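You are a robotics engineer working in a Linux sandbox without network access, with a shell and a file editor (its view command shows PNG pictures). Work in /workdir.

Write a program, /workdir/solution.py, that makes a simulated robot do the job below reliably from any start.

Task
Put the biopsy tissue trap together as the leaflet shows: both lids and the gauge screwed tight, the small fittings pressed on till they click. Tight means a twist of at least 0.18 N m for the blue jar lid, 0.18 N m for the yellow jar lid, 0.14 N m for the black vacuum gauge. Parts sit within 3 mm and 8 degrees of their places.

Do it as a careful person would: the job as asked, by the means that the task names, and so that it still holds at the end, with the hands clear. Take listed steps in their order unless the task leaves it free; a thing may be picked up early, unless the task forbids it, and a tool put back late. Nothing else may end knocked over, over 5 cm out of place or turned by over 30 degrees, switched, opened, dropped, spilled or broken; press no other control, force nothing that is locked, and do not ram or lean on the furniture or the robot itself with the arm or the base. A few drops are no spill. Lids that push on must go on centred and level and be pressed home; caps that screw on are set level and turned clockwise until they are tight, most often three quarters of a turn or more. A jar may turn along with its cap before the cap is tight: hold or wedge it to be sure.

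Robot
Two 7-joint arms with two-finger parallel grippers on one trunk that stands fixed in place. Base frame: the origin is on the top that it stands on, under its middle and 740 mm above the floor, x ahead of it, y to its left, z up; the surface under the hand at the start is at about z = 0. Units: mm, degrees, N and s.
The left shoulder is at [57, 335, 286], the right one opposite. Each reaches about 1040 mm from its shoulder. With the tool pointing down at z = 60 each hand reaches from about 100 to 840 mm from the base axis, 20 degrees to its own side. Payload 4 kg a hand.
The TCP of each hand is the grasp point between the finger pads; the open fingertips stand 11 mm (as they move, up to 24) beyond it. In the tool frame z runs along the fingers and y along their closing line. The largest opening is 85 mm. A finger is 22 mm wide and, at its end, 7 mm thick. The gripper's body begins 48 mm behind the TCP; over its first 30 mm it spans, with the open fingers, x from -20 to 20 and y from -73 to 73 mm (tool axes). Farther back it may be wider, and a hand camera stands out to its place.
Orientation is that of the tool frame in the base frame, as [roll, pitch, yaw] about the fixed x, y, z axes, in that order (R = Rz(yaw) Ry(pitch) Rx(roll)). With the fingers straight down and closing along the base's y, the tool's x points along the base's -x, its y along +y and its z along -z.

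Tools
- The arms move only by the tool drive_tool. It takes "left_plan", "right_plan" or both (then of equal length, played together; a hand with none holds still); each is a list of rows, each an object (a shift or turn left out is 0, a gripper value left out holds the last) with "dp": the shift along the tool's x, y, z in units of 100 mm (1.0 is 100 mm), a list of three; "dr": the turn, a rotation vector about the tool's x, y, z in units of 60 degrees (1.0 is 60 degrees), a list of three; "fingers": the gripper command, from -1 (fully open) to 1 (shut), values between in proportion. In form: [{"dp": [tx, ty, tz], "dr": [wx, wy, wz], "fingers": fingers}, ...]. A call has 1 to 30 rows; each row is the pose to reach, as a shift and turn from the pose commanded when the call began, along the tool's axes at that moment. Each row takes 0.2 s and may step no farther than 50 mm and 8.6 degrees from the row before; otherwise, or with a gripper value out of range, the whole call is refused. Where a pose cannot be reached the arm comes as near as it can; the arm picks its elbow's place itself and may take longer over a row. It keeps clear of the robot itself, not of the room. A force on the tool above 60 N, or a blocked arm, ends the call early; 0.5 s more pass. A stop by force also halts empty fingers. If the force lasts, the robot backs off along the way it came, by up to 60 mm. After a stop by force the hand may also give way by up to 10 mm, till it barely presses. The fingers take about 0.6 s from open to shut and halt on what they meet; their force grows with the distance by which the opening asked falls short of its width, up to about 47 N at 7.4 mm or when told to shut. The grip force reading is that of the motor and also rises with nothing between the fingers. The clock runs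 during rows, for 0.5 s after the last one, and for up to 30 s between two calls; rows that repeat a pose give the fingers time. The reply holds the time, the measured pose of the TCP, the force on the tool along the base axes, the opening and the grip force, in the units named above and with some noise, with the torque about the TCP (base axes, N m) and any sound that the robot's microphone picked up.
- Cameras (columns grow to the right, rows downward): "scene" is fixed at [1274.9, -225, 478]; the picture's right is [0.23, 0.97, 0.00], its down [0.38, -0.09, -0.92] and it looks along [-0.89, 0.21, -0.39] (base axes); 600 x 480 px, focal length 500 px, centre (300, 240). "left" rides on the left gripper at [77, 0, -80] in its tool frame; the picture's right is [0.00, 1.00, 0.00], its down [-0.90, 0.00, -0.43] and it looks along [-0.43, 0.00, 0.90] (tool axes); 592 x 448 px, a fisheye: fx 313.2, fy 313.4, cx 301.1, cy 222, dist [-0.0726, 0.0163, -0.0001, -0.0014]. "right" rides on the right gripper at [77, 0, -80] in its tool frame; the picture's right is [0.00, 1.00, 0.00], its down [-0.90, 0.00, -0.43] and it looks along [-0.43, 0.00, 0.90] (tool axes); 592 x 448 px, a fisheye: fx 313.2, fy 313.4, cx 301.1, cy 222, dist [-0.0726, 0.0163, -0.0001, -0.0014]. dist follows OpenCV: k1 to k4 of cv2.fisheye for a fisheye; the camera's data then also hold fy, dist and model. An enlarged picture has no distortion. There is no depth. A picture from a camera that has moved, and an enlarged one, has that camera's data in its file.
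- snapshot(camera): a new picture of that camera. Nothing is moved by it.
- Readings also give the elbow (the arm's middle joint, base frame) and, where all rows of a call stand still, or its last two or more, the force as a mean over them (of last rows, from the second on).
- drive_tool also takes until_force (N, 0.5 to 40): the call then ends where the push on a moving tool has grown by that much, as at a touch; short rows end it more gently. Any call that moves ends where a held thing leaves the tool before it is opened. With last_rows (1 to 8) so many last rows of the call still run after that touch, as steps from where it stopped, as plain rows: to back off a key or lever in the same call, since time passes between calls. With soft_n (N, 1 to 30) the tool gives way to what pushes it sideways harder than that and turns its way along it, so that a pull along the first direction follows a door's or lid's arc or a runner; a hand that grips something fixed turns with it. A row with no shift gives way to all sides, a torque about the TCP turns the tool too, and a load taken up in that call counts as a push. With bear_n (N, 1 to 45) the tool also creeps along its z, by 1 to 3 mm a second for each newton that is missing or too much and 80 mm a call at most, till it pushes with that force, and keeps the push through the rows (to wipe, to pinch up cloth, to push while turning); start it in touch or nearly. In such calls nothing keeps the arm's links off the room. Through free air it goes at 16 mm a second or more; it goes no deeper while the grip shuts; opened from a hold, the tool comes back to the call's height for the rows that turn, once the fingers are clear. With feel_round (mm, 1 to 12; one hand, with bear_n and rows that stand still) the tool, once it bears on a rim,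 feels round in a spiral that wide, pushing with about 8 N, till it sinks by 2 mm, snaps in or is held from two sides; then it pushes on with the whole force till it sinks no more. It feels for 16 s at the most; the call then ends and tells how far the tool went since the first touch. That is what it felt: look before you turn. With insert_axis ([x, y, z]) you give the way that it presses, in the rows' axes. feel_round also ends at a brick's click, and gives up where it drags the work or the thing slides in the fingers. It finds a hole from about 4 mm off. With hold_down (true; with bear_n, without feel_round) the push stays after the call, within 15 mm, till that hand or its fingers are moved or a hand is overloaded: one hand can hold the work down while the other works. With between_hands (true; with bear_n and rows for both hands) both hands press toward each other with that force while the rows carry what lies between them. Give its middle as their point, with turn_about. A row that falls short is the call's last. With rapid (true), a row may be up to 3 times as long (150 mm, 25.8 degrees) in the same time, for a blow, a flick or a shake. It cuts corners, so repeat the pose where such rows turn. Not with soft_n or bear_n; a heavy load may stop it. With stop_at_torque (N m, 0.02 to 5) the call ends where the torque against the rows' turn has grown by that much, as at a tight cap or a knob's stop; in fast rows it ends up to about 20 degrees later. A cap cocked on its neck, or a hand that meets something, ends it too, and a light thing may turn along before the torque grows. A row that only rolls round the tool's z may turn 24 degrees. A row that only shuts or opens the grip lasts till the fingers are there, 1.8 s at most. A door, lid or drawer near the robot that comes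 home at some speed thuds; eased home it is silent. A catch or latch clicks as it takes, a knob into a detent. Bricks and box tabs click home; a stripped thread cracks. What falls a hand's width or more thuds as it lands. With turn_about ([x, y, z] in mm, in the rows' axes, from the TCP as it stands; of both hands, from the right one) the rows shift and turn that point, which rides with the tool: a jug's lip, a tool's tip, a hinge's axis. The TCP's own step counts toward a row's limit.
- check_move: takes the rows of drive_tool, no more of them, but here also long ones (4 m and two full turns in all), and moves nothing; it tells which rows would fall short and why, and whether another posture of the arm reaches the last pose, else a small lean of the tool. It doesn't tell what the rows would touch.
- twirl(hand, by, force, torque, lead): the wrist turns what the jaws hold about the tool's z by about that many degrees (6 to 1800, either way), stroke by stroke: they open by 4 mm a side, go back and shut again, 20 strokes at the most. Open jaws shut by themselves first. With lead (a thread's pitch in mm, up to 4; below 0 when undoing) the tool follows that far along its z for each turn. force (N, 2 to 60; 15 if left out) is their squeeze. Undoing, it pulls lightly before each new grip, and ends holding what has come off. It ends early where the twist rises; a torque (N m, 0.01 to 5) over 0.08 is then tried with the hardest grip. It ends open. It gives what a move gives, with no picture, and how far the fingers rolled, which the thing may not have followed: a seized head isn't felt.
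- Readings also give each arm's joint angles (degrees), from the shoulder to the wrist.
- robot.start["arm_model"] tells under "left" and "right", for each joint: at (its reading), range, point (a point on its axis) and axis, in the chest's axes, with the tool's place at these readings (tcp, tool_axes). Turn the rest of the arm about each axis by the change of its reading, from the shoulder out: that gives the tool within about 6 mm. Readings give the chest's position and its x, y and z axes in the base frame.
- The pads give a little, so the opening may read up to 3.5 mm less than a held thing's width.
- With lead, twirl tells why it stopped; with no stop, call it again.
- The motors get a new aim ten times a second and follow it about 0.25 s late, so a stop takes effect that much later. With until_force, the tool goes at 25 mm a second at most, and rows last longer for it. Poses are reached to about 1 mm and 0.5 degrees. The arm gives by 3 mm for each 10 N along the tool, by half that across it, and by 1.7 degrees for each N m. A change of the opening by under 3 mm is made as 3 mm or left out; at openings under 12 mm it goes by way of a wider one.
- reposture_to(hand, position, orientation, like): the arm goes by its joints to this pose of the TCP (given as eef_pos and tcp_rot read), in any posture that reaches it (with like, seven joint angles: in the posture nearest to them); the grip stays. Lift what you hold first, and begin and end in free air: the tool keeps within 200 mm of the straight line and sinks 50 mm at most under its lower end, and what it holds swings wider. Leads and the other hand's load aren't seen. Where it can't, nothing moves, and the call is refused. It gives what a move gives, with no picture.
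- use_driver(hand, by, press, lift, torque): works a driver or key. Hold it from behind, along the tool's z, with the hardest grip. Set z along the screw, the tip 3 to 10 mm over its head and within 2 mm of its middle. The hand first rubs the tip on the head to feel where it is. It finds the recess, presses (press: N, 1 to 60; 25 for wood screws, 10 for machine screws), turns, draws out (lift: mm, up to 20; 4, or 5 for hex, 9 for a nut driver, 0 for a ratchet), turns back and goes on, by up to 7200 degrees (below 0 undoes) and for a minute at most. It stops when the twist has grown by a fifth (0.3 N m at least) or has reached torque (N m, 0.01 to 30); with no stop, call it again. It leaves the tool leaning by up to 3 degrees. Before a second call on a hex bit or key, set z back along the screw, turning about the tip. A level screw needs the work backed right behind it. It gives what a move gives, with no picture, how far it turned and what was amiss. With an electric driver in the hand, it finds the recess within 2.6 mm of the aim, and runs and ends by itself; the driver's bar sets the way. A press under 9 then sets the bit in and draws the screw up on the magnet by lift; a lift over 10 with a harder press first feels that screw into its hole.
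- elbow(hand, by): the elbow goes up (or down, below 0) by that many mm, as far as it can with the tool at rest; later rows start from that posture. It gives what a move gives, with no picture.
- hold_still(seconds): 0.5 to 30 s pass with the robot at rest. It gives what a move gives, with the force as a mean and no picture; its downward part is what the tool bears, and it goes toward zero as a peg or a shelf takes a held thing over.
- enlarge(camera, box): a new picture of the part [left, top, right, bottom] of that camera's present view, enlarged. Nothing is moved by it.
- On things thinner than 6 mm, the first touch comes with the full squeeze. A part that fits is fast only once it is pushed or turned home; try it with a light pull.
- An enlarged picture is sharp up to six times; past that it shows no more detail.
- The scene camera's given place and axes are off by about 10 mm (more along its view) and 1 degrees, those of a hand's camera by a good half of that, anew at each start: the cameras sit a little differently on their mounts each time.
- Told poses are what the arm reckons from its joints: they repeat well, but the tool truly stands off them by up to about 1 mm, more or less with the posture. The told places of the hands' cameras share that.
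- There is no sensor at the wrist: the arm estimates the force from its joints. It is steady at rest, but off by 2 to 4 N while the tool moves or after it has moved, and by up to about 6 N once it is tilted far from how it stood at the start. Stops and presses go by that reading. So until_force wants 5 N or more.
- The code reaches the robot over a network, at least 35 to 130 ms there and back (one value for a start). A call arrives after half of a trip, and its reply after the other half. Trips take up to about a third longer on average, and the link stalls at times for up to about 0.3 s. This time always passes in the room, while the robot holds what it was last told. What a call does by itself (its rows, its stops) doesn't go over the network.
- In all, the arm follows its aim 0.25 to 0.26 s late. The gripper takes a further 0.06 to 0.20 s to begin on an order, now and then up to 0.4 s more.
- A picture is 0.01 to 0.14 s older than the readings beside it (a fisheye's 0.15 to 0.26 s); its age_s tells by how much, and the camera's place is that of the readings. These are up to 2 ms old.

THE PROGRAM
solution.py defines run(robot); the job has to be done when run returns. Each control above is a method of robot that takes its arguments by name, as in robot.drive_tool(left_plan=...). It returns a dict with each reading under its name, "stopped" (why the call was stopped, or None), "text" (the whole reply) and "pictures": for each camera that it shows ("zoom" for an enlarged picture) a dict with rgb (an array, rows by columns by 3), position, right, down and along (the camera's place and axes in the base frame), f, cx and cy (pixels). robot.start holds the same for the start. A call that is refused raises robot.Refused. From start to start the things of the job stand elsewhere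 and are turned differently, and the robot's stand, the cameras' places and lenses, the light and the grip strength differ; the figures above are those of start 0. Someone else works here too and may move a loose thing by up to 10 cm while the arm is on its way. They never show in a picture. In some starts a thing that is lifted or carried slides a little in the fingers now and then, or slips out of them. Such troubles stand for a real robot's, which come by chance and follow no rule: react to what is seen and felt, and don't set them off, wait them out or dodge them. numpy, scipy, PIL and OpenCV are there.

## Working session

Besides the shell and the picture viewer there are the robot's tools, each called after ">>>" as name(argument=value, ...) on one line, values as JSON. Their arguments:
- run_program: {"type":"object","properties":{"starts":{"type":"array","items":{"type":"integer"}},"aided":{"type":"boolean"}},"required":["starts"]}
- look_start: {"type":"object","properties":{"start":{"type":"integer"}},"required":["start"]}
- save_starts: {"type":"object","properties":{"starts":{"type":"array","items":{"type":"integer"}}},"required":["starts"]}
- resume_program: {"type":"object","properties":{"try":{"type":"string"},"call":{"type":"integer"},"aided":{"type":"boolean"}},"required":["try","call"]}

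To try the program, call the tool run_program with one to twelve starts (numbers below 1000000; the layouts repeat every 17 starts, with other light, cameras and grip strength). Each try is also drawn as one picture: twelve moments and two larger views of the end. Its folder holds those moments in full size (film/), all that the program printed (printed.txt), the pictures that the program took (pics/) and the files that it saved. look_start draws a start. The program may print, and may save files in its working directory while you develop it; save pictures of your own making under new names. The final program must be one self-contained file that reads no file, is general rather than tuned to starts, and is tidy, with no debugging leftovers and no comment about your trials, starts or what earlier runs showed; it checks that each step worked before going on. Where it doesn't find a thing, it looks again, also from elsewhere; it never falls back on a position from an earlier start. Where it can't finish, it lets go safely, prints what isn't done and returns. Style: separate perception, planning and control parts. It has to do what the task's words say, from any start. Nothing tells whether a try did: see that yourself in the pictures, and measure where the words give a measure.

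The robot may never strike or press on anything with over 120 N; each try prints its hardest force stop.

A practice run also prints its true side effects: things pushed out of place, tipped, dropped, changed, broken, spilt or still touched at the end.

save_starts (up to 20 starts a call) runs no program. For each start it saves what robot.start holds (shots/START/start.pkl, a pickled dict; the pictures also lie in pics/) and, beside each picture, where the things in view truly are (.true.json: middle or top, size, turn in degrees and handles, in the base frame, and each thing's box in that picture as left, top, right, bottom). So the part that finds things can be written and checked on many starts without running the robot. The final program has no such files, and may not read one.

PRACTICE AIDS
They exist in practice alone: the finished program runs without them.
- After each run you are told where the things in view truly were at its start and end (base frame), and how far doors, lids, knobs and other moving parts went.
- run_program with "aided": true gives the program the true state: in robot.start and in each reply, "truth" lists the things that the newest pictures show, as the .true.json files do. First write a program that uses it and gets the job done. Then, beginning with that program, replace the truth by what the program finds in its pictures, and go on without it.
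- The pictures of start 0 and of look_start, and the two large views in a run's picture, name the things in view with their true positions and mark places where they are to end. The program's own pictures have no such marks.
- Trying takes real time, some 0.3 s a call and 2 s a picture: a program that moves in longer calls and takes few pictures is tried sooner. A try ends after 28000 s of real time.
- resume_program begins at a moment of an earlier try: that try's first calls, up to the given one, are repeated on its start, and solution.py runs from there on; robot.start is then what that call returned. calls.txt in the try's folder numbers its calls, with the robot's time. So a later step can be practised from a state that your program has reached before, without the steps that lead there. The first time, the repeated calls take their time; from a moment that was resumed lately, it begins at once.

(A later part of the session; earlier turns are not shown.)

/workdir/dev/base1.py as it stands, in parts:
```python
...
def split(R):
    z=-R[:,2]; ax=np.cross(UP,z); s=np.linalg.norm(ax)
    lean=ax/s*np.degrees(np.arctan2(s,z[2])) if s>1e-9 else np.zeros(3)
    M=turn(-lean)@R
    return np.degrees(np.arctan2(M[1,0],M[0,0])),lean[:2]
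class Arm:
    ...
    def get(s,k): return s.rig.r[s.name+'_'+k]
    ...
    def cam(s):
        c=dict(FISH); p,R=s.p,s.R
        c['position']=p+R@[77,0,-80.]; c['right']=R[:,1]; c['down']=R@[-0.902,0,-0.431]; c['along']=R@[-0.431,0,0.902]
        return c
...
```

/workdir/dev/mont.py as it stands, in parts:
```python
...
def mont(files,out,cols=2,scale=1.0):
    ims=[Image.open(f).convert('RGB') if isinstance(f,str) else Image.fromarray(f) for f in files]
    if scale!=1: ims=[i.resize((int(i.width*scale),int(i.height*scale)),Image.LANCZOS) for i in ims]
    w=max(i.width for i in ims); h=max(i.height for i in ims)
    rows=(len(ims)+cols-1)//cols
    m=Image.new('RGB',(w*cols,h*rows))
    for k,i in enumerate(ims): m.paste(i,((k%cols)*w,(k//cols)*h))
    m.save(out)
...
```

```bash
cd /workdir && cat dev/geo.py && cat dev/util.py && cat dev/e14.py && cat dev/mont.py
```

```text
import numpy as np, cv2, pickle
from scipy.spatial.transform import Rotation as Rot
np.set_printoptions(precision=2, suppress=True, linewidth=200)
def turn(v): return Rot.from_rotvec(np.asarray(v,float),degrees=True).as_matrix()
class View:
    def __init__(s,pic):
        s.rgb=pic['rgb']; s.pic=pic
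        A=np.array([pic['right'],pic['down'],pic['along']],float); u,_,vt=np.linalg.svd(A); s.A=u@vt
        s.pos=np.array(pic['position'],float)
        s.img=cv2.GaussianBlur(np.sqrt(s.rgb.astype(np.float32)/255),(0,0),0.9)
    def eye(s,m): return s.pos+s.A.T@m[:3]
    def project(s,P,m):
        q=((P-s.pos)@s.A.T-m[:3])@turn(m[3:]).T; c=s.pic
        return np.c_[c['f']*q[:,0]/q[:,2]+c['cx'],c['f']*q[:,1]/q[:,2]+c['cy']]-0.5
class Lathe:
    def __init__(s,prof,at=(0,0,0),R=np.eye(3),solid=True,silh=True,skip=()):
        s.prof=np.array(prof,float); s.at=np.array(at,float); s.R=R; s.solid=solid; s.silh=silh; s.skip=skip
    def plan(s,eye,step):
        e=(eye-s.at)@s.R; rho=np.hypot(e[0],e[1]); ph=np.arctan2(e[1],e[0]); out=[]
        for i,(r,z) in enumerate(s.prof):
            if r>0.1 and i not in s.skip:
                n=max(12,int(2*np.pi*r/step))
                for a in np.arange(n)*2*np.pi/n: out.append((i,i,0,a,0))
        for i in range(len(s.prof)-1):
            (r0,z0),(r1,z1)=s.prof[i],s.prof[i+1]
            if z1-z0>0.9 and s.silh:
                c=(r0+(r1-r0)/(z1-z0)*(e[2]-z0))/rho
                if abs(c)<1:
                    n=max(1,int((z1-z0)/step))
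                    for t in (np.arange(n)+.5)/n:
                        for sg in (-1,1): out.append((i,i+1,t,ph+sg*np.arccos(c),1))
        return np.array(out)
    def points(s,pl):
        a=s.prof[pl[:,0].astype(int)]; b=s.prof[pl[:,1].astype(int)]; rz=a+(b-a)*pl[:,2:3]; c,sn=np.cos(pl[:,3]),np.sin(pl[:,3])
        P=np.c_[rz[:,0]*c,rz[:,0]*sn,rz[:,1]]; d=b-a
        T=np.where(pl[:,4:5]>0,np.c_[d[:,0]*c,d[:,0]*sn,d[:,1]],np.c_[-sn,c,0*c]); T/=np.linalg.norm(T,axis=1)[:,None]
        return P@s.R.T+s.at,T@s.R.T
    def inside(s,P):
        if not s.solid: return np.zeros(P.shape[:-1],bool)
        q=(P-s.at)@s.R; z0=s.prof[:,1].min()-1
        m=np.zeros((1000,500),np.uint8); pr=np.r_[s.prof,s.prof[::-1]*[-1,1]] if s.prof[0,0]==0 else s.prof
        cv2.fillPoly(m,[np.round((pr-[0,z0])*10).astype(np.int32)],1); m=cv2.erode(m,np.ones((3,3)))
        return m[np.clip((q[...,2]-z0)*10+.5,0,999).astype(int),np.clip(np.hypot(q[...,0],q[...,1])*10+.5,0,499).astype(int)]>0
class Box:
    def __init__(s,lo,hi): s.lo=np.array(lo,float); s.hi=np.array(hi,float)
    def plan(s,eye,step):
        out=[]
        for ax in (0,1):
            n=int((s.hi-s.lo)[ax]/step/2)
            for t in (np.arange(n)+.5)/n:
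                for o in (0,1):
                    for z in (0,1): out.append((t,o,z,0) if ax==0 else (o,t,z,1))
        return np.array(out)
    def points(s,pl): return s.lo+(s.hi-s.lo)*pl[:,:3],np.eye(3)[pl[:,3].astype(int)]
    def inside(s,P): return ((P>s.lo+.1)&(P<s.hi-.1)).all(-1)
STEPS=np.r_[np.arange(.4,4,.4),np.arange(4,90,1.2)]
def visible(bodies,P,eye):
    d=eye-P; d/=np.linalg.norm(d,axis=1)[:,None]; X=P[:,None]+d[:,None]*STEPS[None,:,None]
    return ~np.any([b.inside(X).any(1) for b in bodies],0)
def search(v,uv,n,rng):
    t=np.arange(-rng-1,rng+1.01,.5); X=(uv[:,None]+n[:,None]*t[None,:,None]).astype(np.float32)
    I=cv2.remap(v.img,X[...,0],X[...,1],cv2.INTER_CUBIC,borderMode=cv2.BORDER_REPLICATE)
    g=np.linalg.norm(I[:,2:]-I[:,:-2],axis=2); t=t[1:-1]
    pk=(g[:,1:-1]>=g[:,2:])&(g[:,1:-1]>g[:,:-2]); sc=pk*g[:,1:-1]/(g[:,1:-1]+.02)*np.exp(-.5*(t[1:-1]/(rng*.8))**2)
    k=sc.argmax(1)+1; i=np.arange(len(k)); a,b,c=g[i,k-1],g[i,k],g[i,k+1]
    off=t[k]+.25*(a-c)/np.minimum(a-2*b+c,-1e-6)
    w=(sc.max(1)>0)*b**2/(b**2+.012**2)
    return uv+n*np.clip(off,-rng,rng)[:,None],w
def fit(x,model,views,ranges,prior=None,step=1.5,verbose=True):
    """model(x,k)->(bodies,R,t,mount)"""
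    x=np.array(x,float); x0=x.copy()
    for rng in ranges:
        obs=[]
        for k,v in enumerate(views):
            B,R,t,m=model(x,k); eye=(v.eye(m)-t)@R; pls=[]
            for b in B:
                pl=b.plan(eye,step); P,T=b.points(pl); uv=v.project(P@R.T+t,m)
                ok=visible(B,P,eye)&(uv>3).all(1)&(uv<np.array(v.rgb.shape[1::-1])-4).all(1); pls.append(pl[ok])
            P,T=[np.vstack(a) for a in zip(*[b.points(pl) for b,pl in zip(B,pls)])]
            uv=v.project(P@R.T+t,m); d=v.project((P+.1*T)@R.T+t,m)-uv; n=np.c_[-d[:,1],d[:,0]]; n/=np.linalg.norm(n,axis=1)[:,None]
            obs.append((pls,n)+search(v,uv,n,rng))
        def res(x):
            out=[]
            for k,(v,(pls,n,tg,w)) in enumerate(zip(views,obs)):
                B,R,t,m=model(x,k); P=np.vstack([b.points(pl)[0] for b,pl in zip(B,pls)])
                out.append(((v.project(P@R.T+t,m)-tg)*n).sum(1))
            return np.concatenate(out)
        w0=np.concatenate([o[3] for o in obs]); r=res(x)
        J=np.array([(res(x+1e-3*e)-r)/1e-3 for e in np.eye(len(x))]).T; dx=np.zeros(len(x))
        pw=np.zeros(len(x)) if prior is None else 1/np.array(prior)**2
        for _ in range(8):
            w=w0/(1+((r+J@dx)/max(.5,rng/4))**2)**2
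            dx=-np.linalg.solve((J.T*w)@J+np.diag(pw+1e-3),(J.T*w)@r+pw*(x-x0))
        x=x+dx; e=r+J@dx
    if verbose: print('median',np.median(abs(e[w0>.5])),'inl',(w0*(abs(e)<1)).mean())
    return x
def draw(v,B,R,t,m,step=1.5,up=1):
    im=cv2.resize(v.rgb,None,fx=up,fy=up,interpolation=cv2.INTER_CUBIC); eye=(v.eye(m)-t)@R
    for b in B:
        P,_=b.points(b.plan(eye,step)); P=P[visible(B,P,eye)]
        for u in ((v.project(P@R.T+t,m)+.5)*up).astype(int):
            if 0<=u[0]<im.shape[1] and 0<=u[1]<im.shape[0]: im[u[1],u[0]]=(255,0,255)
    return im
def rel(g,a,b):
    r=g.robot.snapshot(camera='scene'); d={t['name']:t for t in r['truth']}
    A=[t for n,t in d.items() if a in n]; B=[t for n,t in d.items() if b in n]
    if not A or not B: return 'unseen'
    A,B=A[0],B[0]
    return (wrap(A['yaw']-B['yaw']),B['yaw'],A['centre'],A['foot_top_z'],A['tilt'],B['centre'])
def roll(A,by,step,**kw):
    n=int(np.ceil(abs(by)/step)); return A.drive([{'dr':[0,0,(i+1)*by/n/60]} for i in range(n)],**kw)
def tr(g,a):
    r=g.robot.snapshot(camera='scene'); A=[t for t in r['truth'] if a in t['name']]
    print('   ',a,[(t['centre'],t['yaw'],t['tilt'],t['foot_top_z']) for t in A]); return A[0] if A else None
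def pose(yaw,pitch=0): return down(yaw)@turn([0,pitch,0])
def press(A,xy,top,yaw,forces=(15,25,35,45),comp=.06):
    z=top+tip(0); A.go(np.r_[xy,z+40],down(yaw),v=False); A.go(np.r_[xy,z+12],f=1,hold=3); 
    dz(A,18,9,until_force=6); inw=A.R.T@unit(np.r_[A.S[:2]-xy,0]); last=0
    for N in forces:
        d=[float(x) for x in inw*comp*(N-last)/100]; last=N
        r=A.drive([{'dp':d}]*4,bear_n=N)
        if 'snap' in r['text']: break
    dz(A,-60,3,v=False)
def pose(yaw,pitch=0): return down(yaw)@turn([0,pitch,0])
QUIET=True
def run(robot):
    g=Rig(robot); R=pose(0,10); truth={}
    def note(r):
        for t in r.get('truth',[]): truth.setdefault(t['name'],t)
    note(robot.start)
    st=lambda A,x,y: np.array([x,y*A.side,470])-R@[77,0,-80]
    for A in (g.L,g.Rt): A.follow([(A.p+[0,0,(380-A.p[2])*k/4],A.R) for k in range(1,5)])
    for A in (g.L,g.Rt): A.repost(st(A,420,400),R)
    for A in (g.L,g.Rt):
        for x,y in [(420,400),(740,200),(580,150),(390,150),(200,170)]:
            A.go(st(A,x,y),R,hold=1)
            if np.linalg.norm(A.p-st(A,x,y))>3: print('short',x,y)
            r=robot.snapshot(camera=A.name); note(r); A.keep(r['pictures'][A.name],'fish')
            for x0 in (70,300):
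                A.keep(robot.enlarge(camera=A.name,box=[x0,30,x0+230,260])['pictures']['zoom'],'tile')
        A.go(st(A,420,400),R)
    pickle.dump(dict(log=g.log,truth=list(truth.values())),open('log.pkl','wb'))
    print(len(truth),g.r['clock'])
import sys,numpy as np
from PIL import Image
def mont(files,out,cols=2,scale=1.0):
    ims=[Image.open(f).convert('RGB') if isinstance(f,str) else Image.fromarray(f) for f in files]
    if scale!=1: ims=[i.resize((int(i.width*scale),int(i.height*scale)),Image.LANCZOS) for i in ims]
    w=max(i.width for i in ims); h=max(i.height for i in ims)
    rows=(len(ims)+cols-1)//cols
    m=Image.new('RGB',(w*cols,h*rows))
    for k,i in enumerate(ims): m.paste(i,((k%cols)*w,(k//cols)*h))
    m.save(out)
if __name__=='__main__':
    mont(sys.argv[4:],sys.argv[1],int(sys.argv[2]),float(sys.argv[3]))
```

```bash
cd /workdir && python3 -c "
import pickle,numpy as np,sys
sys.path.insert(0,'dev')
from mont import mont
d=pickle.load(open('runs/025_start0/log.pkl','rb'))
for t in d['truth']: print(t)
print([ (k,v) for k,v in d['log'][1]['pic'].items() if k!='rgb'])
print([ (k,v) for k,v in d['log'][0]['pic'].items() if k!='rgb'])
mont([l['pic']['rgb'] for l in d['log'] if l['tag']=='tile'],'/tmp/a.png',5,0.6)
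"; cat dev/m5.py | head -80
```

```text
{'name': 'trap stand', 'centre': [411.0, 15.0, 16.0], 'size': [200.0, 132.0, 31.0], 'yaw': 124.0, 'tilt': 0, 'foot_top_z': [0.0, 31.0]}
{'name': 'collecting jar', 'centre': [578.0, -256.0, 39.0], 'size': [50.0, 50.0, 70.0], 'yaw': 135.0, 'tilt': 0, 'foot_top_z': [4.0, 74.0]}
{'name': 'overflow jar', 'centre': [508.0, -185.0, 32.0], 'size': [40.0, 40.0, 56.0], 'yaw': 135.0, 'tilt': 0, 'foot_top_z': [4.0, 60.0]}
{'name': 'green tissue basket', 'centre': [641.0, -194.0, 42.0], 'size': [42.0, 42.0, 75.0], 'yaw': 135.0, 'tilt': 0, 'foot_top_z': [4.0, 79.0]}
{'name': 'white float cage', 'centre': [610.0, -71.0, 35.0], 'size': [32.0, 32.0, 61.0], 'yaw': 42.0, 'tilt': 0, 'foot_top_z': [4.0, 65.0]}
{'name': 'orange float', 'centre': [231.0, 81.0, 18.0], 'size': [24.0, 24.0, 28.0], 'yaw': 135.0, 'tilt': 0, 'foot_top_z': [4.0, 32.0]}
{'name': 'grey link pipe', 'centre': [275.0, 244.0, 24.0], 'size': [101.0, 17.0, 41.0], 'yaw': -164.0, 'tilt': 0, 'foot_top_z': [4.0, 45.0]}
{'name': 'blue jar lid', 'centre': [706.0, -129.0, 20.0], 'size': [56.0, 56.0, 31.0], 'yaw': 135.0, 'tilt': 0, 'foot_top_z': [4.0, 35.0]}
{'name': 'yellow jar lid', 'centre': [540.0, 121.0, 16.0], 'size': [46.0, 46.0, 31.0], 'yaw': -150.0, 'tilt': 0, 'foot_top_z': [0.0, 31.0]}
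{'name': 'purple check valve', 'centre': [220.0, 293.0, 13.0], 'size': [18.0, 18.0, 33.0], 'yaw': -176.0, 'tilt': 90, 'foot_top_z': [0.0, 26.0]}
{'name': 'white air filter', 'centre': [171.0, 131.0, 22.0], 'size': [36.0, 36.0, 47.0], 'yaw': 45.0, 'tilt': 90, 'foot_top_z': [-3.0, 47.0]}
{'name': 'silver hose barb', 'centre': [318.0, 191.0, 20.0], 'size': [18.0, 18.0, 32.0], 'yaw': 135.0, 'tilt': 0, 'foot_top_z': [4.0, 36.0]}
{'name': 'black vacuum gauge', 'centre': [269.0, 141.0, 17.0], 'size': [38.0, 38.0, 26.0], 'yaw': 135.0, 'tilt': 0, 'foot_top_z': [4.0, 30.0]}
{'name': 'red regulator knob', 'centre': [221.0, 170.0, 13.0], 'size': [26.0, 26.0, 18.0], 'yaw': 42.0, 'tilt': 0, 'foot_top_z': [4.0, 22.0]}
{'name': 'brass silencer', 'centre': [135.0, 78.0, 9.0], 'size': [18.0, 18.0, 28.0], 'yaw': 25.0, 'tilt': 96, 'foot_top_z': [-2.0, 19.0]}
{'name': 'trap leaflet', 'centre': [257.0, -212.0, 133.0], 'size': [420.0, 193.0, 265.0], 'yaw': 139.0, 'tilt': 0, 'foot_top_z': [0.0, 265.0]}
{'name': 'trap jar tray', 'centre': [608.0, -155.0, 6.0], 'size': [220.0, 280.0, 12.0], 'yaw': 135.0, 'tilt': 0, 'foot_top_z': [0.0, 12.0]}
[('position', array([419.8, 399.6, 471.1])), ('right', array([-8.e-04, -1.e+00,  3.e-04])), ('down', array([-9.632e-01,  9.000e-04,  2.689e-01])), ('along', array([-2.689e-01, -1.000e-04, -9.632e-01])), ('f', 474.1), ('cx', 593.5), ('cy', 504.4), ('age_s', 0.232)]
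[('position', array([419.8, 399.6, 471.1])), ('right', array([-8.e-04, -1.e+00,  3.e-04])), ('down', array([-9.632e-01,  8.000e-04,  2.688e-01])), ('along', array([-2.688e-01, -1.000e-04, -9.632e-01])), ('f', 313.2), ('cx', 301.1), ('cy', 222.0), ('fy', 313.4), ('dist', array([-0.0726,  0.0163, -0.0001, -0.0014])), ('model', 'fisheye'), ('age_s', 0.212)]
from geo import *; from mont import mont
import sys
D=pickle.load(open('../runs/006_start0/log.pkl','rb')); X=np.load('/tmp/x2.npy'); M={'left':X[:6],'right':X[6:12]}
T={t['name']:t for t in D['truth']}
def cup(r,h,ri,c,fl=3): return [(0,0),(r,0),(r,h),(ri+c,h),(ri,h-c),(ri,fl),(0,fl)]
P={
'collecting jar':(lambda g:[Lathe([(g[0],0),(g[0],g[1]),(g[2],g[1])],solid=False)]+[Lathe([(g[3],z)],solid=False) for z in g[4:]],[25,70,21.7,25.1,40.5,37.5]),
'overflow jar':(lambda g:[Lathe([(g[0],0),(g[0],g[1]),(g[2],g[1])],solid=False)]+[Lathe([(g[3],z)],solid=False) for z in g[4:]],[20,56,16.7,20.1,40.5,37.5]),
'green tissue basket':(lambda g:[Lathe(cup(*g))],[21,75,18.5,1]),
'white float cage':(lambda g:[Lathe(cup(*g))],[16,61,13,1]),
'blue jar lid':(lambda g:[Lathe([(0,0),(g[0],0),(g[0],g[1]-g[2]),(g[0]-g[2],g[1]),(g[3],g[1]),(g[3],g[4]-1),(g[3]-1,g[4]),(0,g[4])])],[28,22,1,4,31]),
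'yellow jar lid':(lambda g:[Lathe([(0,0),(g[0],0),(g[0],g[1]-g[2]),(g[0]-g[2],g[1]),(g[3],g[1]),(g[3],g[4]-1),(g[3]-1,g[4]),(0,g[4])])],[23,22,1,4,31]),
'orange float':(lambda g:[Lathe([(0,0),(g[0],0),(g[0],g[1]),(g[2],g[3]),(0,g[3])])],[12,24,8.5,28]),
'red regulator knob':(lambda g:[Lathe([(0,0),(g[0],0),(g[0],g[1]),(g[2],g[3]),(0,g[3])])],[13,17,12,18]),
'black vacuum gauge':(lambda g:[Lathe([(0,0),(g[0],0),(g[0],g[1]),(g[2],g[1]),(g[2],g[3]),(g[4],g[5]),(0,g[5])])],[10,12,19,25,17.5,26]),
'silver hose barb':(lambda g:[Lathe([(0,0),(g[0],0),(g[0],g[1]),(g[2],g[3]),(g[4],g[3]),(g[4],g[5]),(g[6],g[5]),(g[7],g[8]),(0,g[8])])],[9,12,8,13,4,23,5,3.6,32]),
'purple check valve':(lambda g:[Lathe([(4.2,0),(g[0],0),(g[0],g[1]-1),(g[0]-1,g[1]),(g[2],g[1]),(g[2],g[3]-1),(g[2]-1,g[3]),(0,g[3]),(0,9),(4.2,9),(4.2,0)])],[9,22,4,33]),
'brass silencer':(lambda g:[Lathe([(4.2,0),(g[0],0),(g[0],g[1]),(g[2],g[1]),(g[3],g[4]),(g[5],g[6]),(0,g[6]),(0,9),(4.2,9),(4.2,0)])],[9,12,7.8,7.5,25,5,28]),
'white air filter':(lambda g:[Lathe([(5,0),(g[0],0),(g[0],g[1]),(g[2],g[1]),(g[3],g[4]),(g[3],g[5]),(g[3],g[6]),(g[3],g[7]),(g[2],g[8]),(g[9],g[8]),(g[9],g[10]),(4,g[10]),(4,g[11]-1),(3,g[11]),(0,g[11]),(0,9),(4.2,9),(4.2,1),(5,0)])],[9,14,16,18,16,18,22,24,26,9,36,47]),
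'grey link pipe':(lambda g:[Lathe([(0,0),(g[0],0),(g[0],g[1]),(g[2],g[1]),(g[2],26),(0,26)],(s*g[3],0,0),skip=(4,)) for s in (-1,1)]+[Lathe([(0,-32),(g[2],-32),(g[2],32),(0,32)],(0,0,g[4]),turn([0,90,0]),skip=(1,2))],[8.5,16,6,42,34]),
}
YAW={'purple check valve':-176-90,'brass silencer':25+0,'white air filter':45-90}
ims=[]
for n in sys.argv[1:]:
    n=[k for k in P if n in k][0]; mk,g=P[n]; t=T[n]; Ls=[l for l in D['log'] if l['tag']==n]; V=[View(l['pic']) for l in Ls]
    H=t['size'][2]
    def model(x,k):
        R=turn([0,0,x[3]])@turn([0,x[4],0])
        o=x[5+len(g):].reshape(-1,2); o=V[k].A[:2].T@o[k] if len(o) else 0
        return mk(x[5:5+len(g)]),R,x[:3]-R[:,2]*H/2+o,M[Ls[k]['hand']]
    best=None
    for dy in ([0,90,180,270] if t['tilt'] else [0]):
        x=np.r_[t['centre'],t['yaw']+dy,t['tilt'],g]
        if not t['tilt']: x[2]=t['foot_top_z'][0]+H/2
        free=2 if t['tilt'] else .001
        if t['tilt']:
            B,R,tt,m=model(x,0); sc=0
            x=fit(x,model,V,[16,12,8,5],prior=[2,2,1,free,free]+[.001]*len(g),step=1,verbose=False)
            for k,v in enumerate(V):
                B,R,tt,m=model(x,k); eye=(v.eye(m)-tt)@R; b=B[0]; Q,Tn=b.points(b.plan(eye,1)); ok=visible(B,Q,eye); uv=v.project(Q[ok]@R.T+tt,m); d=v.project((Q+.1*Tn)[ok]@R.T+tt,m)-uv; nn=np.c_[-d[:,1],d[:,0]]; nn/=np.linalg.norm(nn,axis=1)[:,None]; sc+=search(v,uv,nn,3)[1].mean()
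            if best is None or sc>best[0]: best=(sc,x,dy)
        else: best=(0,fit(x,model,V,[16,12,8,5],prior=[2,2,.1,2 if 'pipe' in n else free,free]+[.001]*len(g),step=1,verbose=False),0)
    x=fit(best[1],model,V,[6,4,3],prior=[2,2,.1,2,2]+[.001]*len(g),step=.7,verbose=False); print(n,t['centre'],x[:5])
```

View /tmp/a.png

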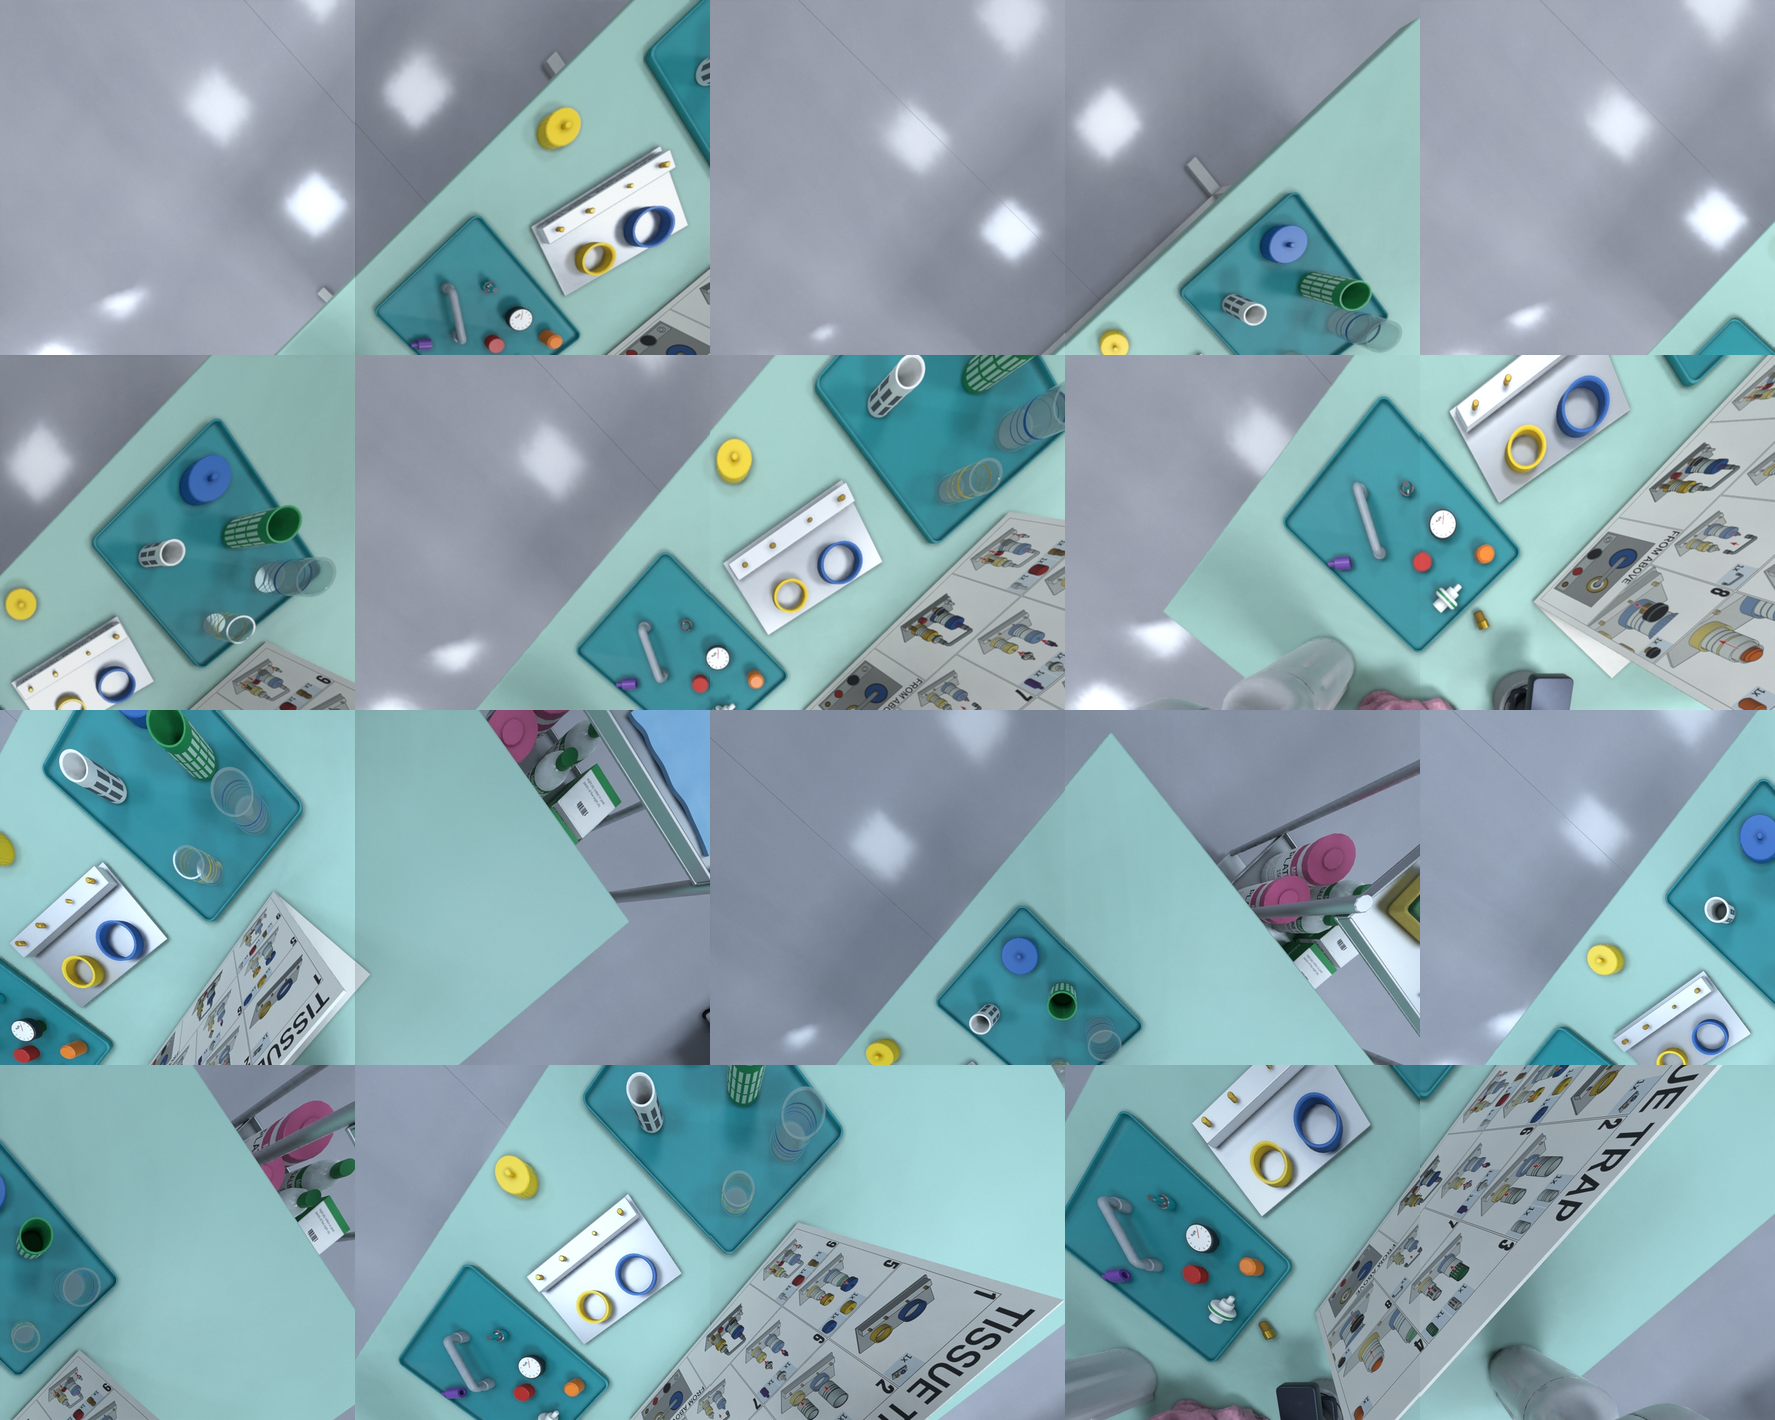

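View /workdir/start0/pics/000_scene.png

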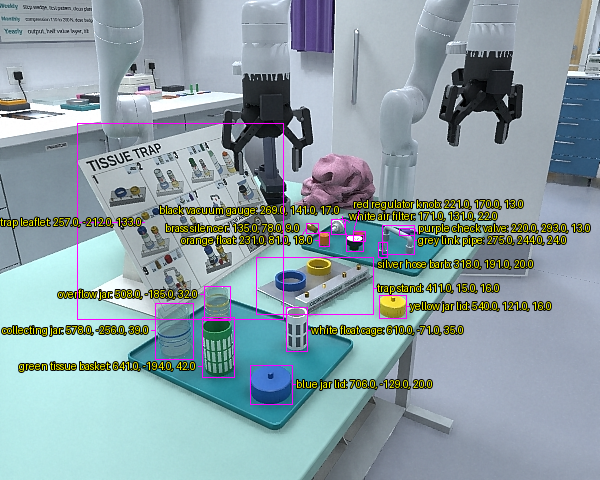

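```bash
cd /workdir && cat > dev/data.py <<'E'
import pickle,glob,re,numpy as np
DIRS=sorted(glob.glob('/workdir/runs/025_start*')+glob.glob('/workdir/runs/026_start*'),key=lambda d:int(d.split('start')[1])%17)
def load(d):
    D=pickle.load(open(d+'/log.pkl','rb')); D['T']={t['name']:t for t in D['truth']}; D['start']=int(d.split('start')[1]); return D
E
python3 -c "
import sys; sys.path.insert(0,'dev')
from data import *
import cv2
from mont import mont
def proj(cam,P):
    A=np.array([cam['right'],cam['down'],cam['along']])
    q=(np.atleast_2d(P)-np.array(cam['position']))@A.T
    if cam.get('model')=='fisheye':
        r=np.hypot(q[:,0],q[:,1])+1e-9; th=np.arctan2(r,q[:,2]); k=cam['dist']
        d=th*(1+k[0]*th**2+k[1]*th**4+k[2]*th**6+k[3]*th**8)
        return np.c_[cam['f']*d*q[:,0]/r+cam['cx'],cam['fy']*d*q[:,1]/r+cam['cy']]
    return np.c_[cam['f']*q[:,0]/q[:,2]+cam['cx'],cam['f']*q[:,1]/q[:,2]+cam['cy']]
ims=[]
X,Y=np.meshgrid(np.arange(900,-150,-2.),np.arange(600,-600,-2.),indexing='ij'); P=np.c_[X.ravel(),Y.ravel(),0*X.ravel()+4]
for d in DIRS:
    D=load(d); best=np.full(len(P),1e9); out=np.zeros((len(P),3),np.uint8)
    for l in D['log']:
        c=l['pic']; u=proj(c,P); h,w=c['rgb'].shape[:2]
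        ok=(u>0).all(1)&(u[:,0]<w-1)&(u[:,1]<(h-1 if l['tag']=='tile' else 285))
        dist=np.hypot(*(P-c['position'])[:,:2].T)+(400 if l['tag']=='fish' else 0); m=ok&(dist<best); best[m]=dist[m]; out[m]=c['rgb'][u[m,1].astype(int),u[m,0].astype(int)]
    im=out.reshape(X.shape+(3,)).copy(); cv2.putText(im,str(D['start']),(5,25),0,.8,(255,0,0),2); ims.append(im)
mont(ims,'/tmp/a.png',4,.8)
"
```

```text
(no output)
```

View /tmp/a.png

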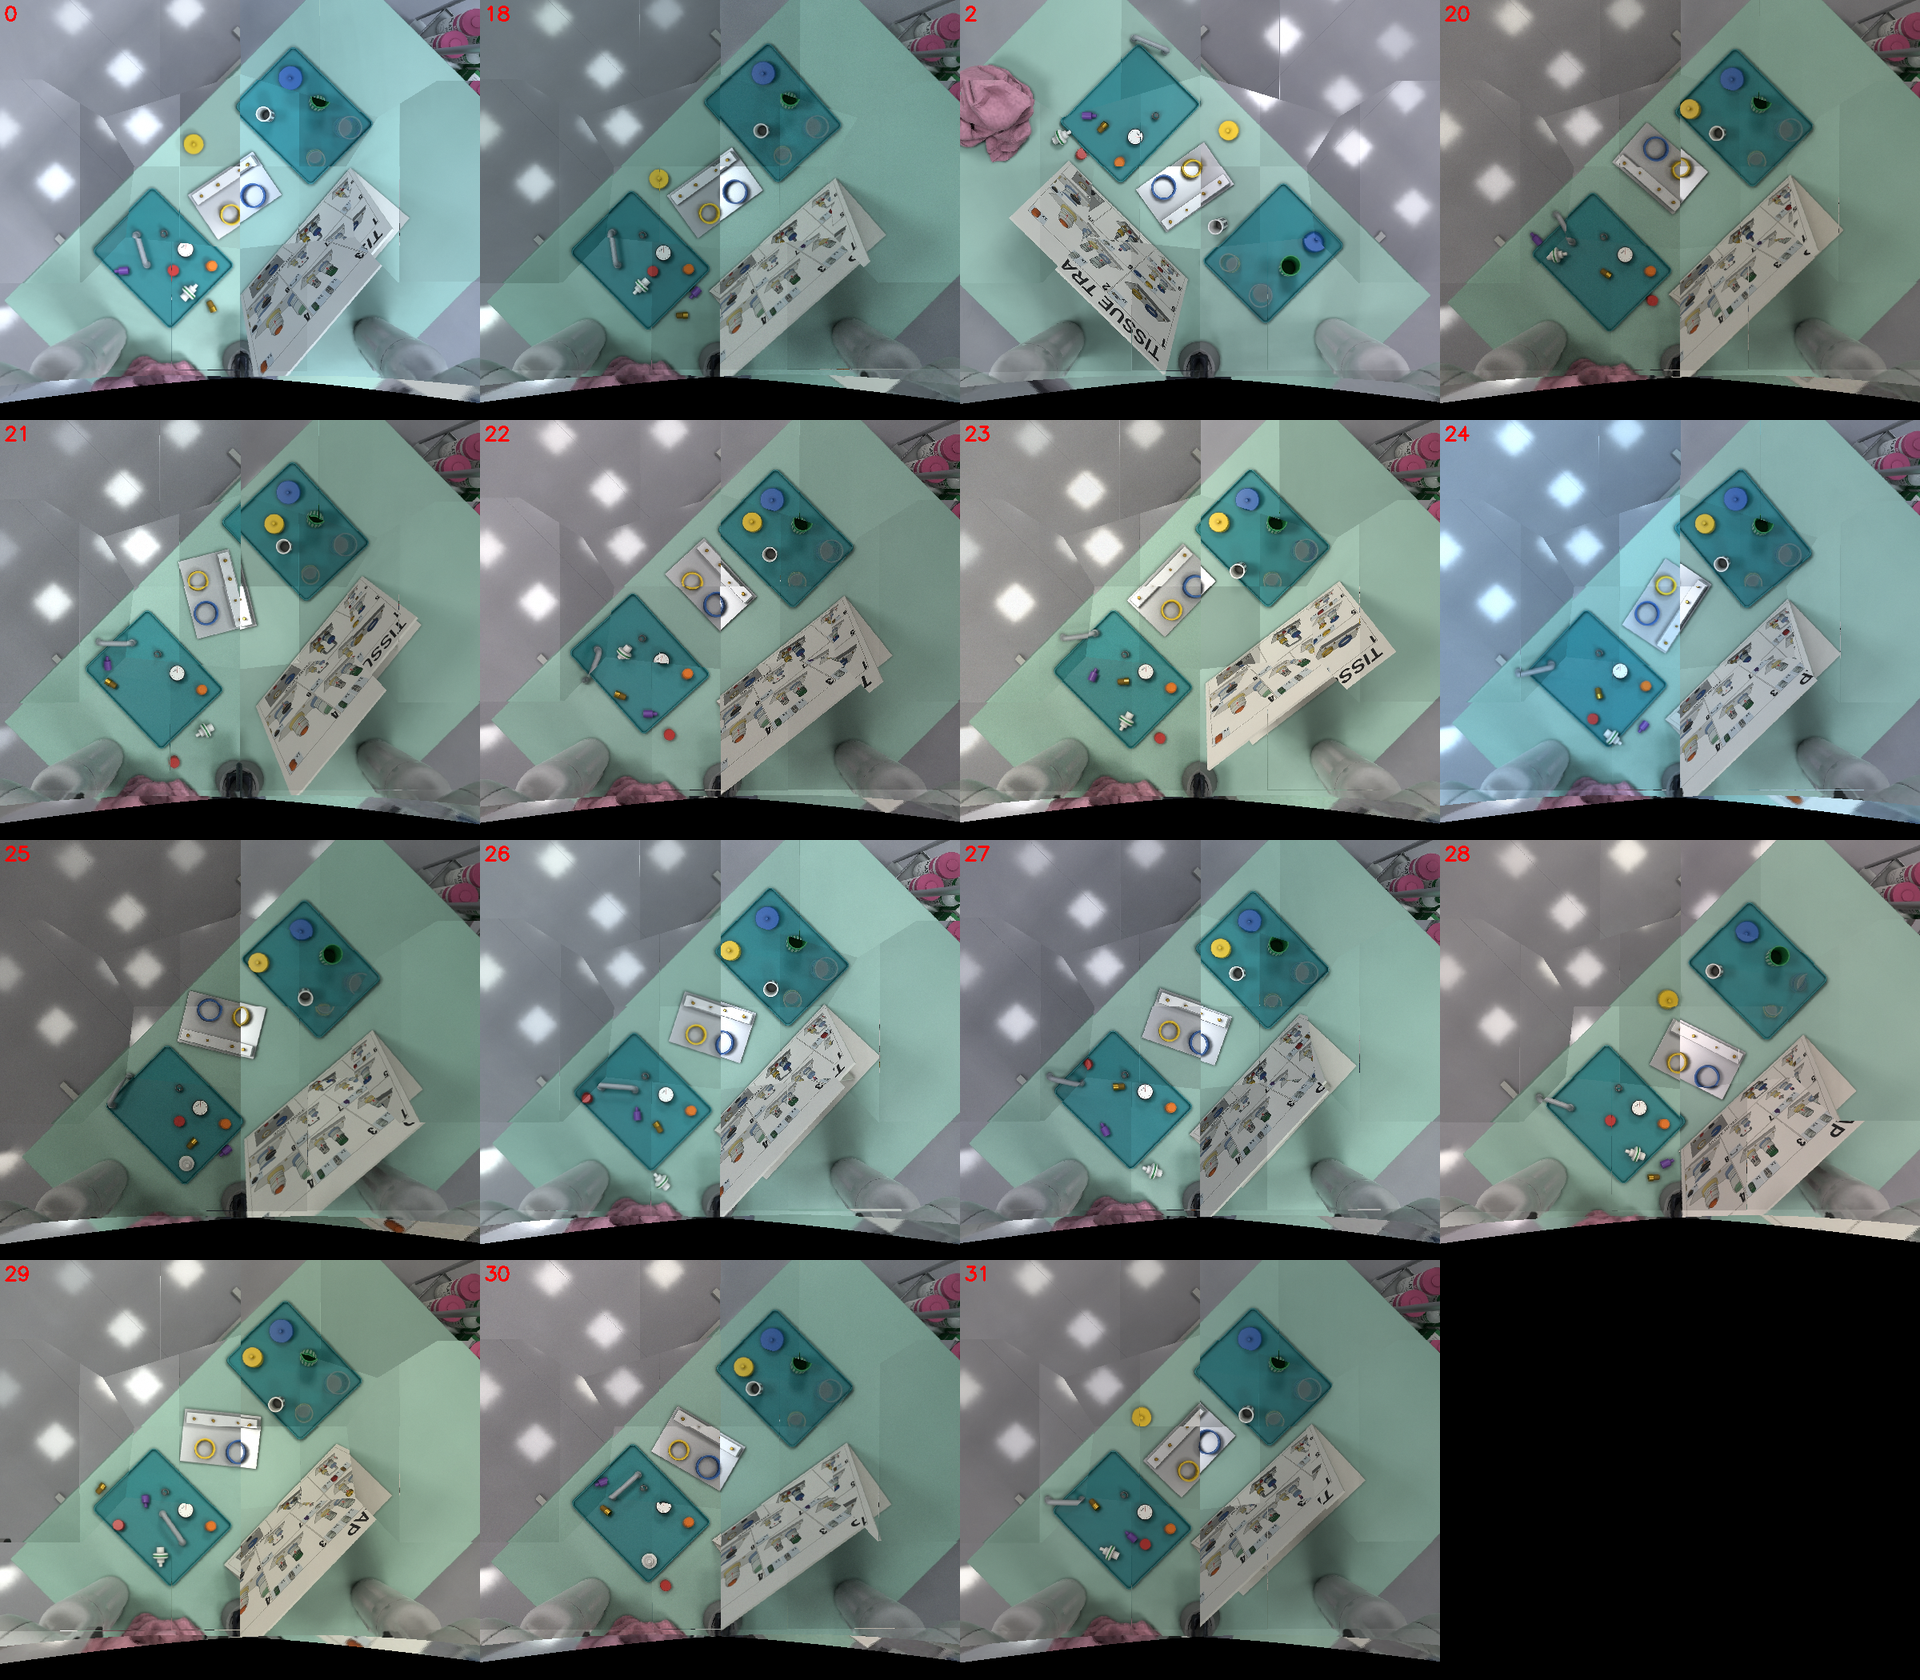

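```bash
cd /workdir && python3 -c "
import sys; sys.path.insert(0,'dev')
from data import *
for d in DIRS:
    D=load(d); s=[]
    for n,t in D['T'].items():
        if t['tilt'] or (t['foot_top_z'][0] not in (0,4)): s.append(f\"{n.split()[-1]} {t['tilt']} z{t['centre'][2]:.0f}\")
    print(D['start'],len(D['T']),D['T']['trap stand']['centre'][:2],D['T']['trap stand']['yaw'],s, [ (t['centre'][:2],t['yaw']) for n,t in D['T'].items() if 'tray' in n or 'leaf' in n])
"; cat runs/025_start0/printed.txt | tail -5; ls runs/025_start0; python3 -c "
import pickle
s=pickle.load(open('/workdir/shots/0/start.pkl','rb')); print(s.keys()); print(s['arm_model']['left']); print(s['text'][:1500])"
```

```text
0 17 [411.0, 15.0] 124.0 ['valve 90 z13', 'filter 90 z22', 'silencer 96 z9'] [([257.0, -212.0], 139.0), ([608.0, -155.0], 135.0)]
18 17 [421.0, 12.0] 126.0 ['valve 90 z9', 'filter 90 z22', 'silencer 96 z9'] [([245.0, -195.0], 132.0), ([620.0, -133.0], 132.0)]
2 17 [436.0, 35.0] -55.0 ['valve 90 z13', 'filter 61 z19', 'silencer 96 z13'] [([287.0, 241.0], 45.0), ([622.0, 170.0], 45.0)]
20 17 [488.0, 53.0] -131.0 ['pipe 3 z23', 'valve 90 z9', 'filter 90 z22', 'silencer 96 z13'] [([250.0, -187.0], 134.0), ([608.0, -155.0], 135.0)]
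21 17 [468.0, 57.0] 14.0 ['pipe 3 z23', 'valve 90 z13', 'filter 90 z18', 'silencer 96 z13'] [([288.0, -236.0], 141.0), ([623.0, -138.0], 133.0)]
22 17 [490.0, 30.0] 43.0 ['pipe 3 z23', 'valve 90 z13', 'filter 90 z22', 'silencer 96 z13'] [([258.0, -203.0], 129.0), ([608.0, -155.0], 135.0)]
23 17 [476.0, 70.0] 136.0 ['pipe 3 z23', 'valve 90 z13', 'filter 90 z22', 'silencer 96 z13'] [([297.0, -247.0], 127.0), ([608.0, -156.0], 135.0)]
24 18 [441.0, 40.0] -33.0 ['pipe 3 z23', 'valve 90 z9', 'filter 90 z22', 'silencer 96 z13'] [([236.0, -176.0], 134.0), ([261.0, 212.0], 137.0), ([602.0, -151.0], 130.0)]
25 17 [441.0, 47.0] -104.0 ['pipe 3 z23', 'valve 90 z9', 'silencer 96 z13'] [([216.0, -234.0], 130.0), ([578.0, -178.0], 134.0)]
26 17 [436.0, 17.0] 72.0 ['valve 90 z13', 'filter 90 z18', 'silencer 96 z13'] [([270.0, -195.0], 137.0), ([608.0, -155.0], 135.0)]
27 17 [437.0, 33.0] 70.0 ['pipe 3 z23', 'valve 90 z13', 'filter 90 z18', 'silencer 96 z13'] [([252.0, -182.0], 137.0), ([605.0, -156.0], 134.0)]
28 17 [355.0, -42.0] 63.0 ['pipe 3 z23', 'valve 90 z9', 'filter 90 z22', 'silencer 96 z9'] [([200.0, -216.0], 133.0), ([573.0, -191.0], 135.0)]
29 18 [450.0, 49.0] 84.0 ['valve 90 z13', 'filter 90 z22', 'silencer 96 z9'] [([222.0, -170.0], 137.0), ([255.0, 198.0], 135.0), ([623.0, -134.0], 134.0)]
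30 17 [430.0, 60.0] 60.0 ['valve 90 z13', 'silencer 96 z13'] [([246.0, -199.0], 126.0), ([608.0, -155.0], 135.0)]
31 17 [426.0, 25.0] 136.0 ['pipe 3 z23', 'valve 90 z13', 'filter 90 z22', 'silencer 96 z13'] [([268.0, -196.0], 133.0), ([600.0, -156.0], 134.0)]
10.9 l repos p=[358.5 400.3 377.5] y=0.0 F=[-1.6, -1.6, 0.1] Mz=-0.04 op=85.1 ff=0.0
17.9 r repos p=[ 357.7 -400.5  377.7] y=0.1 F=[1.5, 3.1, -0.1] Mz=-0.08 op=85.1 ff=0.1
[ 26.  -26.3 -26.8 109.7  -3.7  87.8 -51. ]
[ 26.  -26.2 -26.9 109.7  -3.8  87.7 -51.1]
17 47.2
calls.txt
film
film.png
log.pkl
pics
printed.txt
solution.py
dict_keys(['stopped', 'text', 'clock', 'left_eef_pos', 'left_tcp_rot', 'left_ft_force', 'left_moment', 'left_opening', 'left_finger_force', 'left_joint angles', 'left_elbow', 'right_eef_pos', 'right_tcp_rot', 'right_ft_force', 'right_moment', 'right_opening', 'right_finger_force', 'right_joint angles', 'right_elbow', 'chest position', 'chest axes', 'pictures', 'arm_model'])
{'at': [-32.97, 20.15, -50.89, 94.07, 16.23, 73.47, 159.15], 'range': [[-175.0, 175.0], [-126.0, 126.0], [-175.0, 175.0], [2.0, 145.0], [-175.0, 175.0], [-117.0, 117.0], [-175.0, 175.0]], 'point': [[60.0, 330.0, -128.3], [57.1, 334.5, 0.0], [114.4, 379.3, 197.5], [173.5, 412.9, 396.7], [358.6, 335.9, 339.4], [453.5, 299.6, 309.3], [453.6, 299.5, 141.9]], 'axis': [[0.0, 0.0, -1.0], [-0.5443, 0.8389, 0.0], [0.289, 0.1875, 0.9388], [0.2677, 0.9257, -0.2673], [0.8963, -0.3411, -0.2834], [0.3559, 0.9345, 0.0008], [0.0013, 0.0003, -1.0]], 'slides': [False, False, False, False, False, False, False], 'tcp': [453.8, 299.5, -0.2], 'tool_axes': [[-1.0, 0.0, -0.0013], [0.0, 1.0, 0.0003], [0.0013, 0.0003, -1.0]]}
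clock: 0.0
left_eef_pos: [453.7, 299.6, 285.8]
left_tcp_rot: [-180.0, 0.1, -180.0]
left_ft_force: [0.0, 0.0, 0.0]
left_moment: [0.0, 0.0, 0.0]
left_opening: 85.1
left_finger_force: 0.0
left_joint angles: [-33.0, 20.2, -50.9, 94.1, 16.2, 73.5, 159.2]
left_elbow: [173.0, 413.1, 683.2]
right_eef_pos: [452.7, -82.9, 256.3]
right_tcp_rot: [-180.0, 0.1, 179.9]
right_ft_force: [0.0, 0.0, 0.0]
right_moment: [0.0, 0.0, 0.0]
right_opening: 85.1
right_finger_force: 0.1
right_joint angles: [13.7, 26.2, -28.0, 85.5, 12.7, 71.4, 136.6]
right_elbow: [240.2, -292.1, 665.2]
chest position: [-0.0, 0.0, 285.8]
chest axes: [[1.0, 0.0002, 0.0], [-0.0002, 1.0, 0.0], [0.0, 0.0, 1.0]]
```

```bash
cd /workdir && for d in runs/024* runs/025* runs/026*; do echo $d $(stat -c %y $d/solution.py | cut -c12-19) $(stat -c %y $d/calls.txt | cut -c12-19) $(ls $d/pics | wc -l) $(tail -1 $d/calls.txt | cut -c1-40); done; df -h /workdir | tail -1; du -sh runs
```

```text
runs/024_start0 16:09:15 00:00:00 20 606 903.1 s drive_tool
runs/025_start0 16:17:53 00:00:00 66 46 47.2 s drive_tool
runs/025_start2 16:17:54 00:00:00 66 46 44.9 s drive_tool
runs/025_start28 16:17:51 00:00:00 66 46 43.4 s drive_tool
runs/026_start18 16:20:55 00:00:00 66 46 45.6 s drive_tool
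runs/026_start20 16:22:23 00:00:00 66 46 44.0 s drive_tool
runs/026_start21 16:21:37 00:00:00 66 46 45.1 s drive_tool
runs/026_start22 16:22:23 00:00:00 66 46 43.6 s drive_tool
runs/026_start23 16:20:54 00:00:00 66 46 44.1 s drive_tool
runs/026_start24 16:20:55 00:00:00 66 46 42.4 s drive_tool
runs/026_start25 16:21:39 00:00:00 66 46 43.8 s drive_tool
runs/026_start26 16:22:23 00:00:00 66 46 45.5 s drive_tool
runs/026_start27 16:22:24 00:00:00 66 46 43.3 s drive_tool
runs/026_start29 16:21:39 00:00:00 66 46 45.3 s drive_tool
runs/026_start30 16:21:37 00:00:00 66 46 42.4 s drive_tool
runs/026_start31 16:20:56 00:00:00 66 46 44.4 s drive_tool
/dev/vda        252G  2.4G   79G   3% /
938M	runs
```

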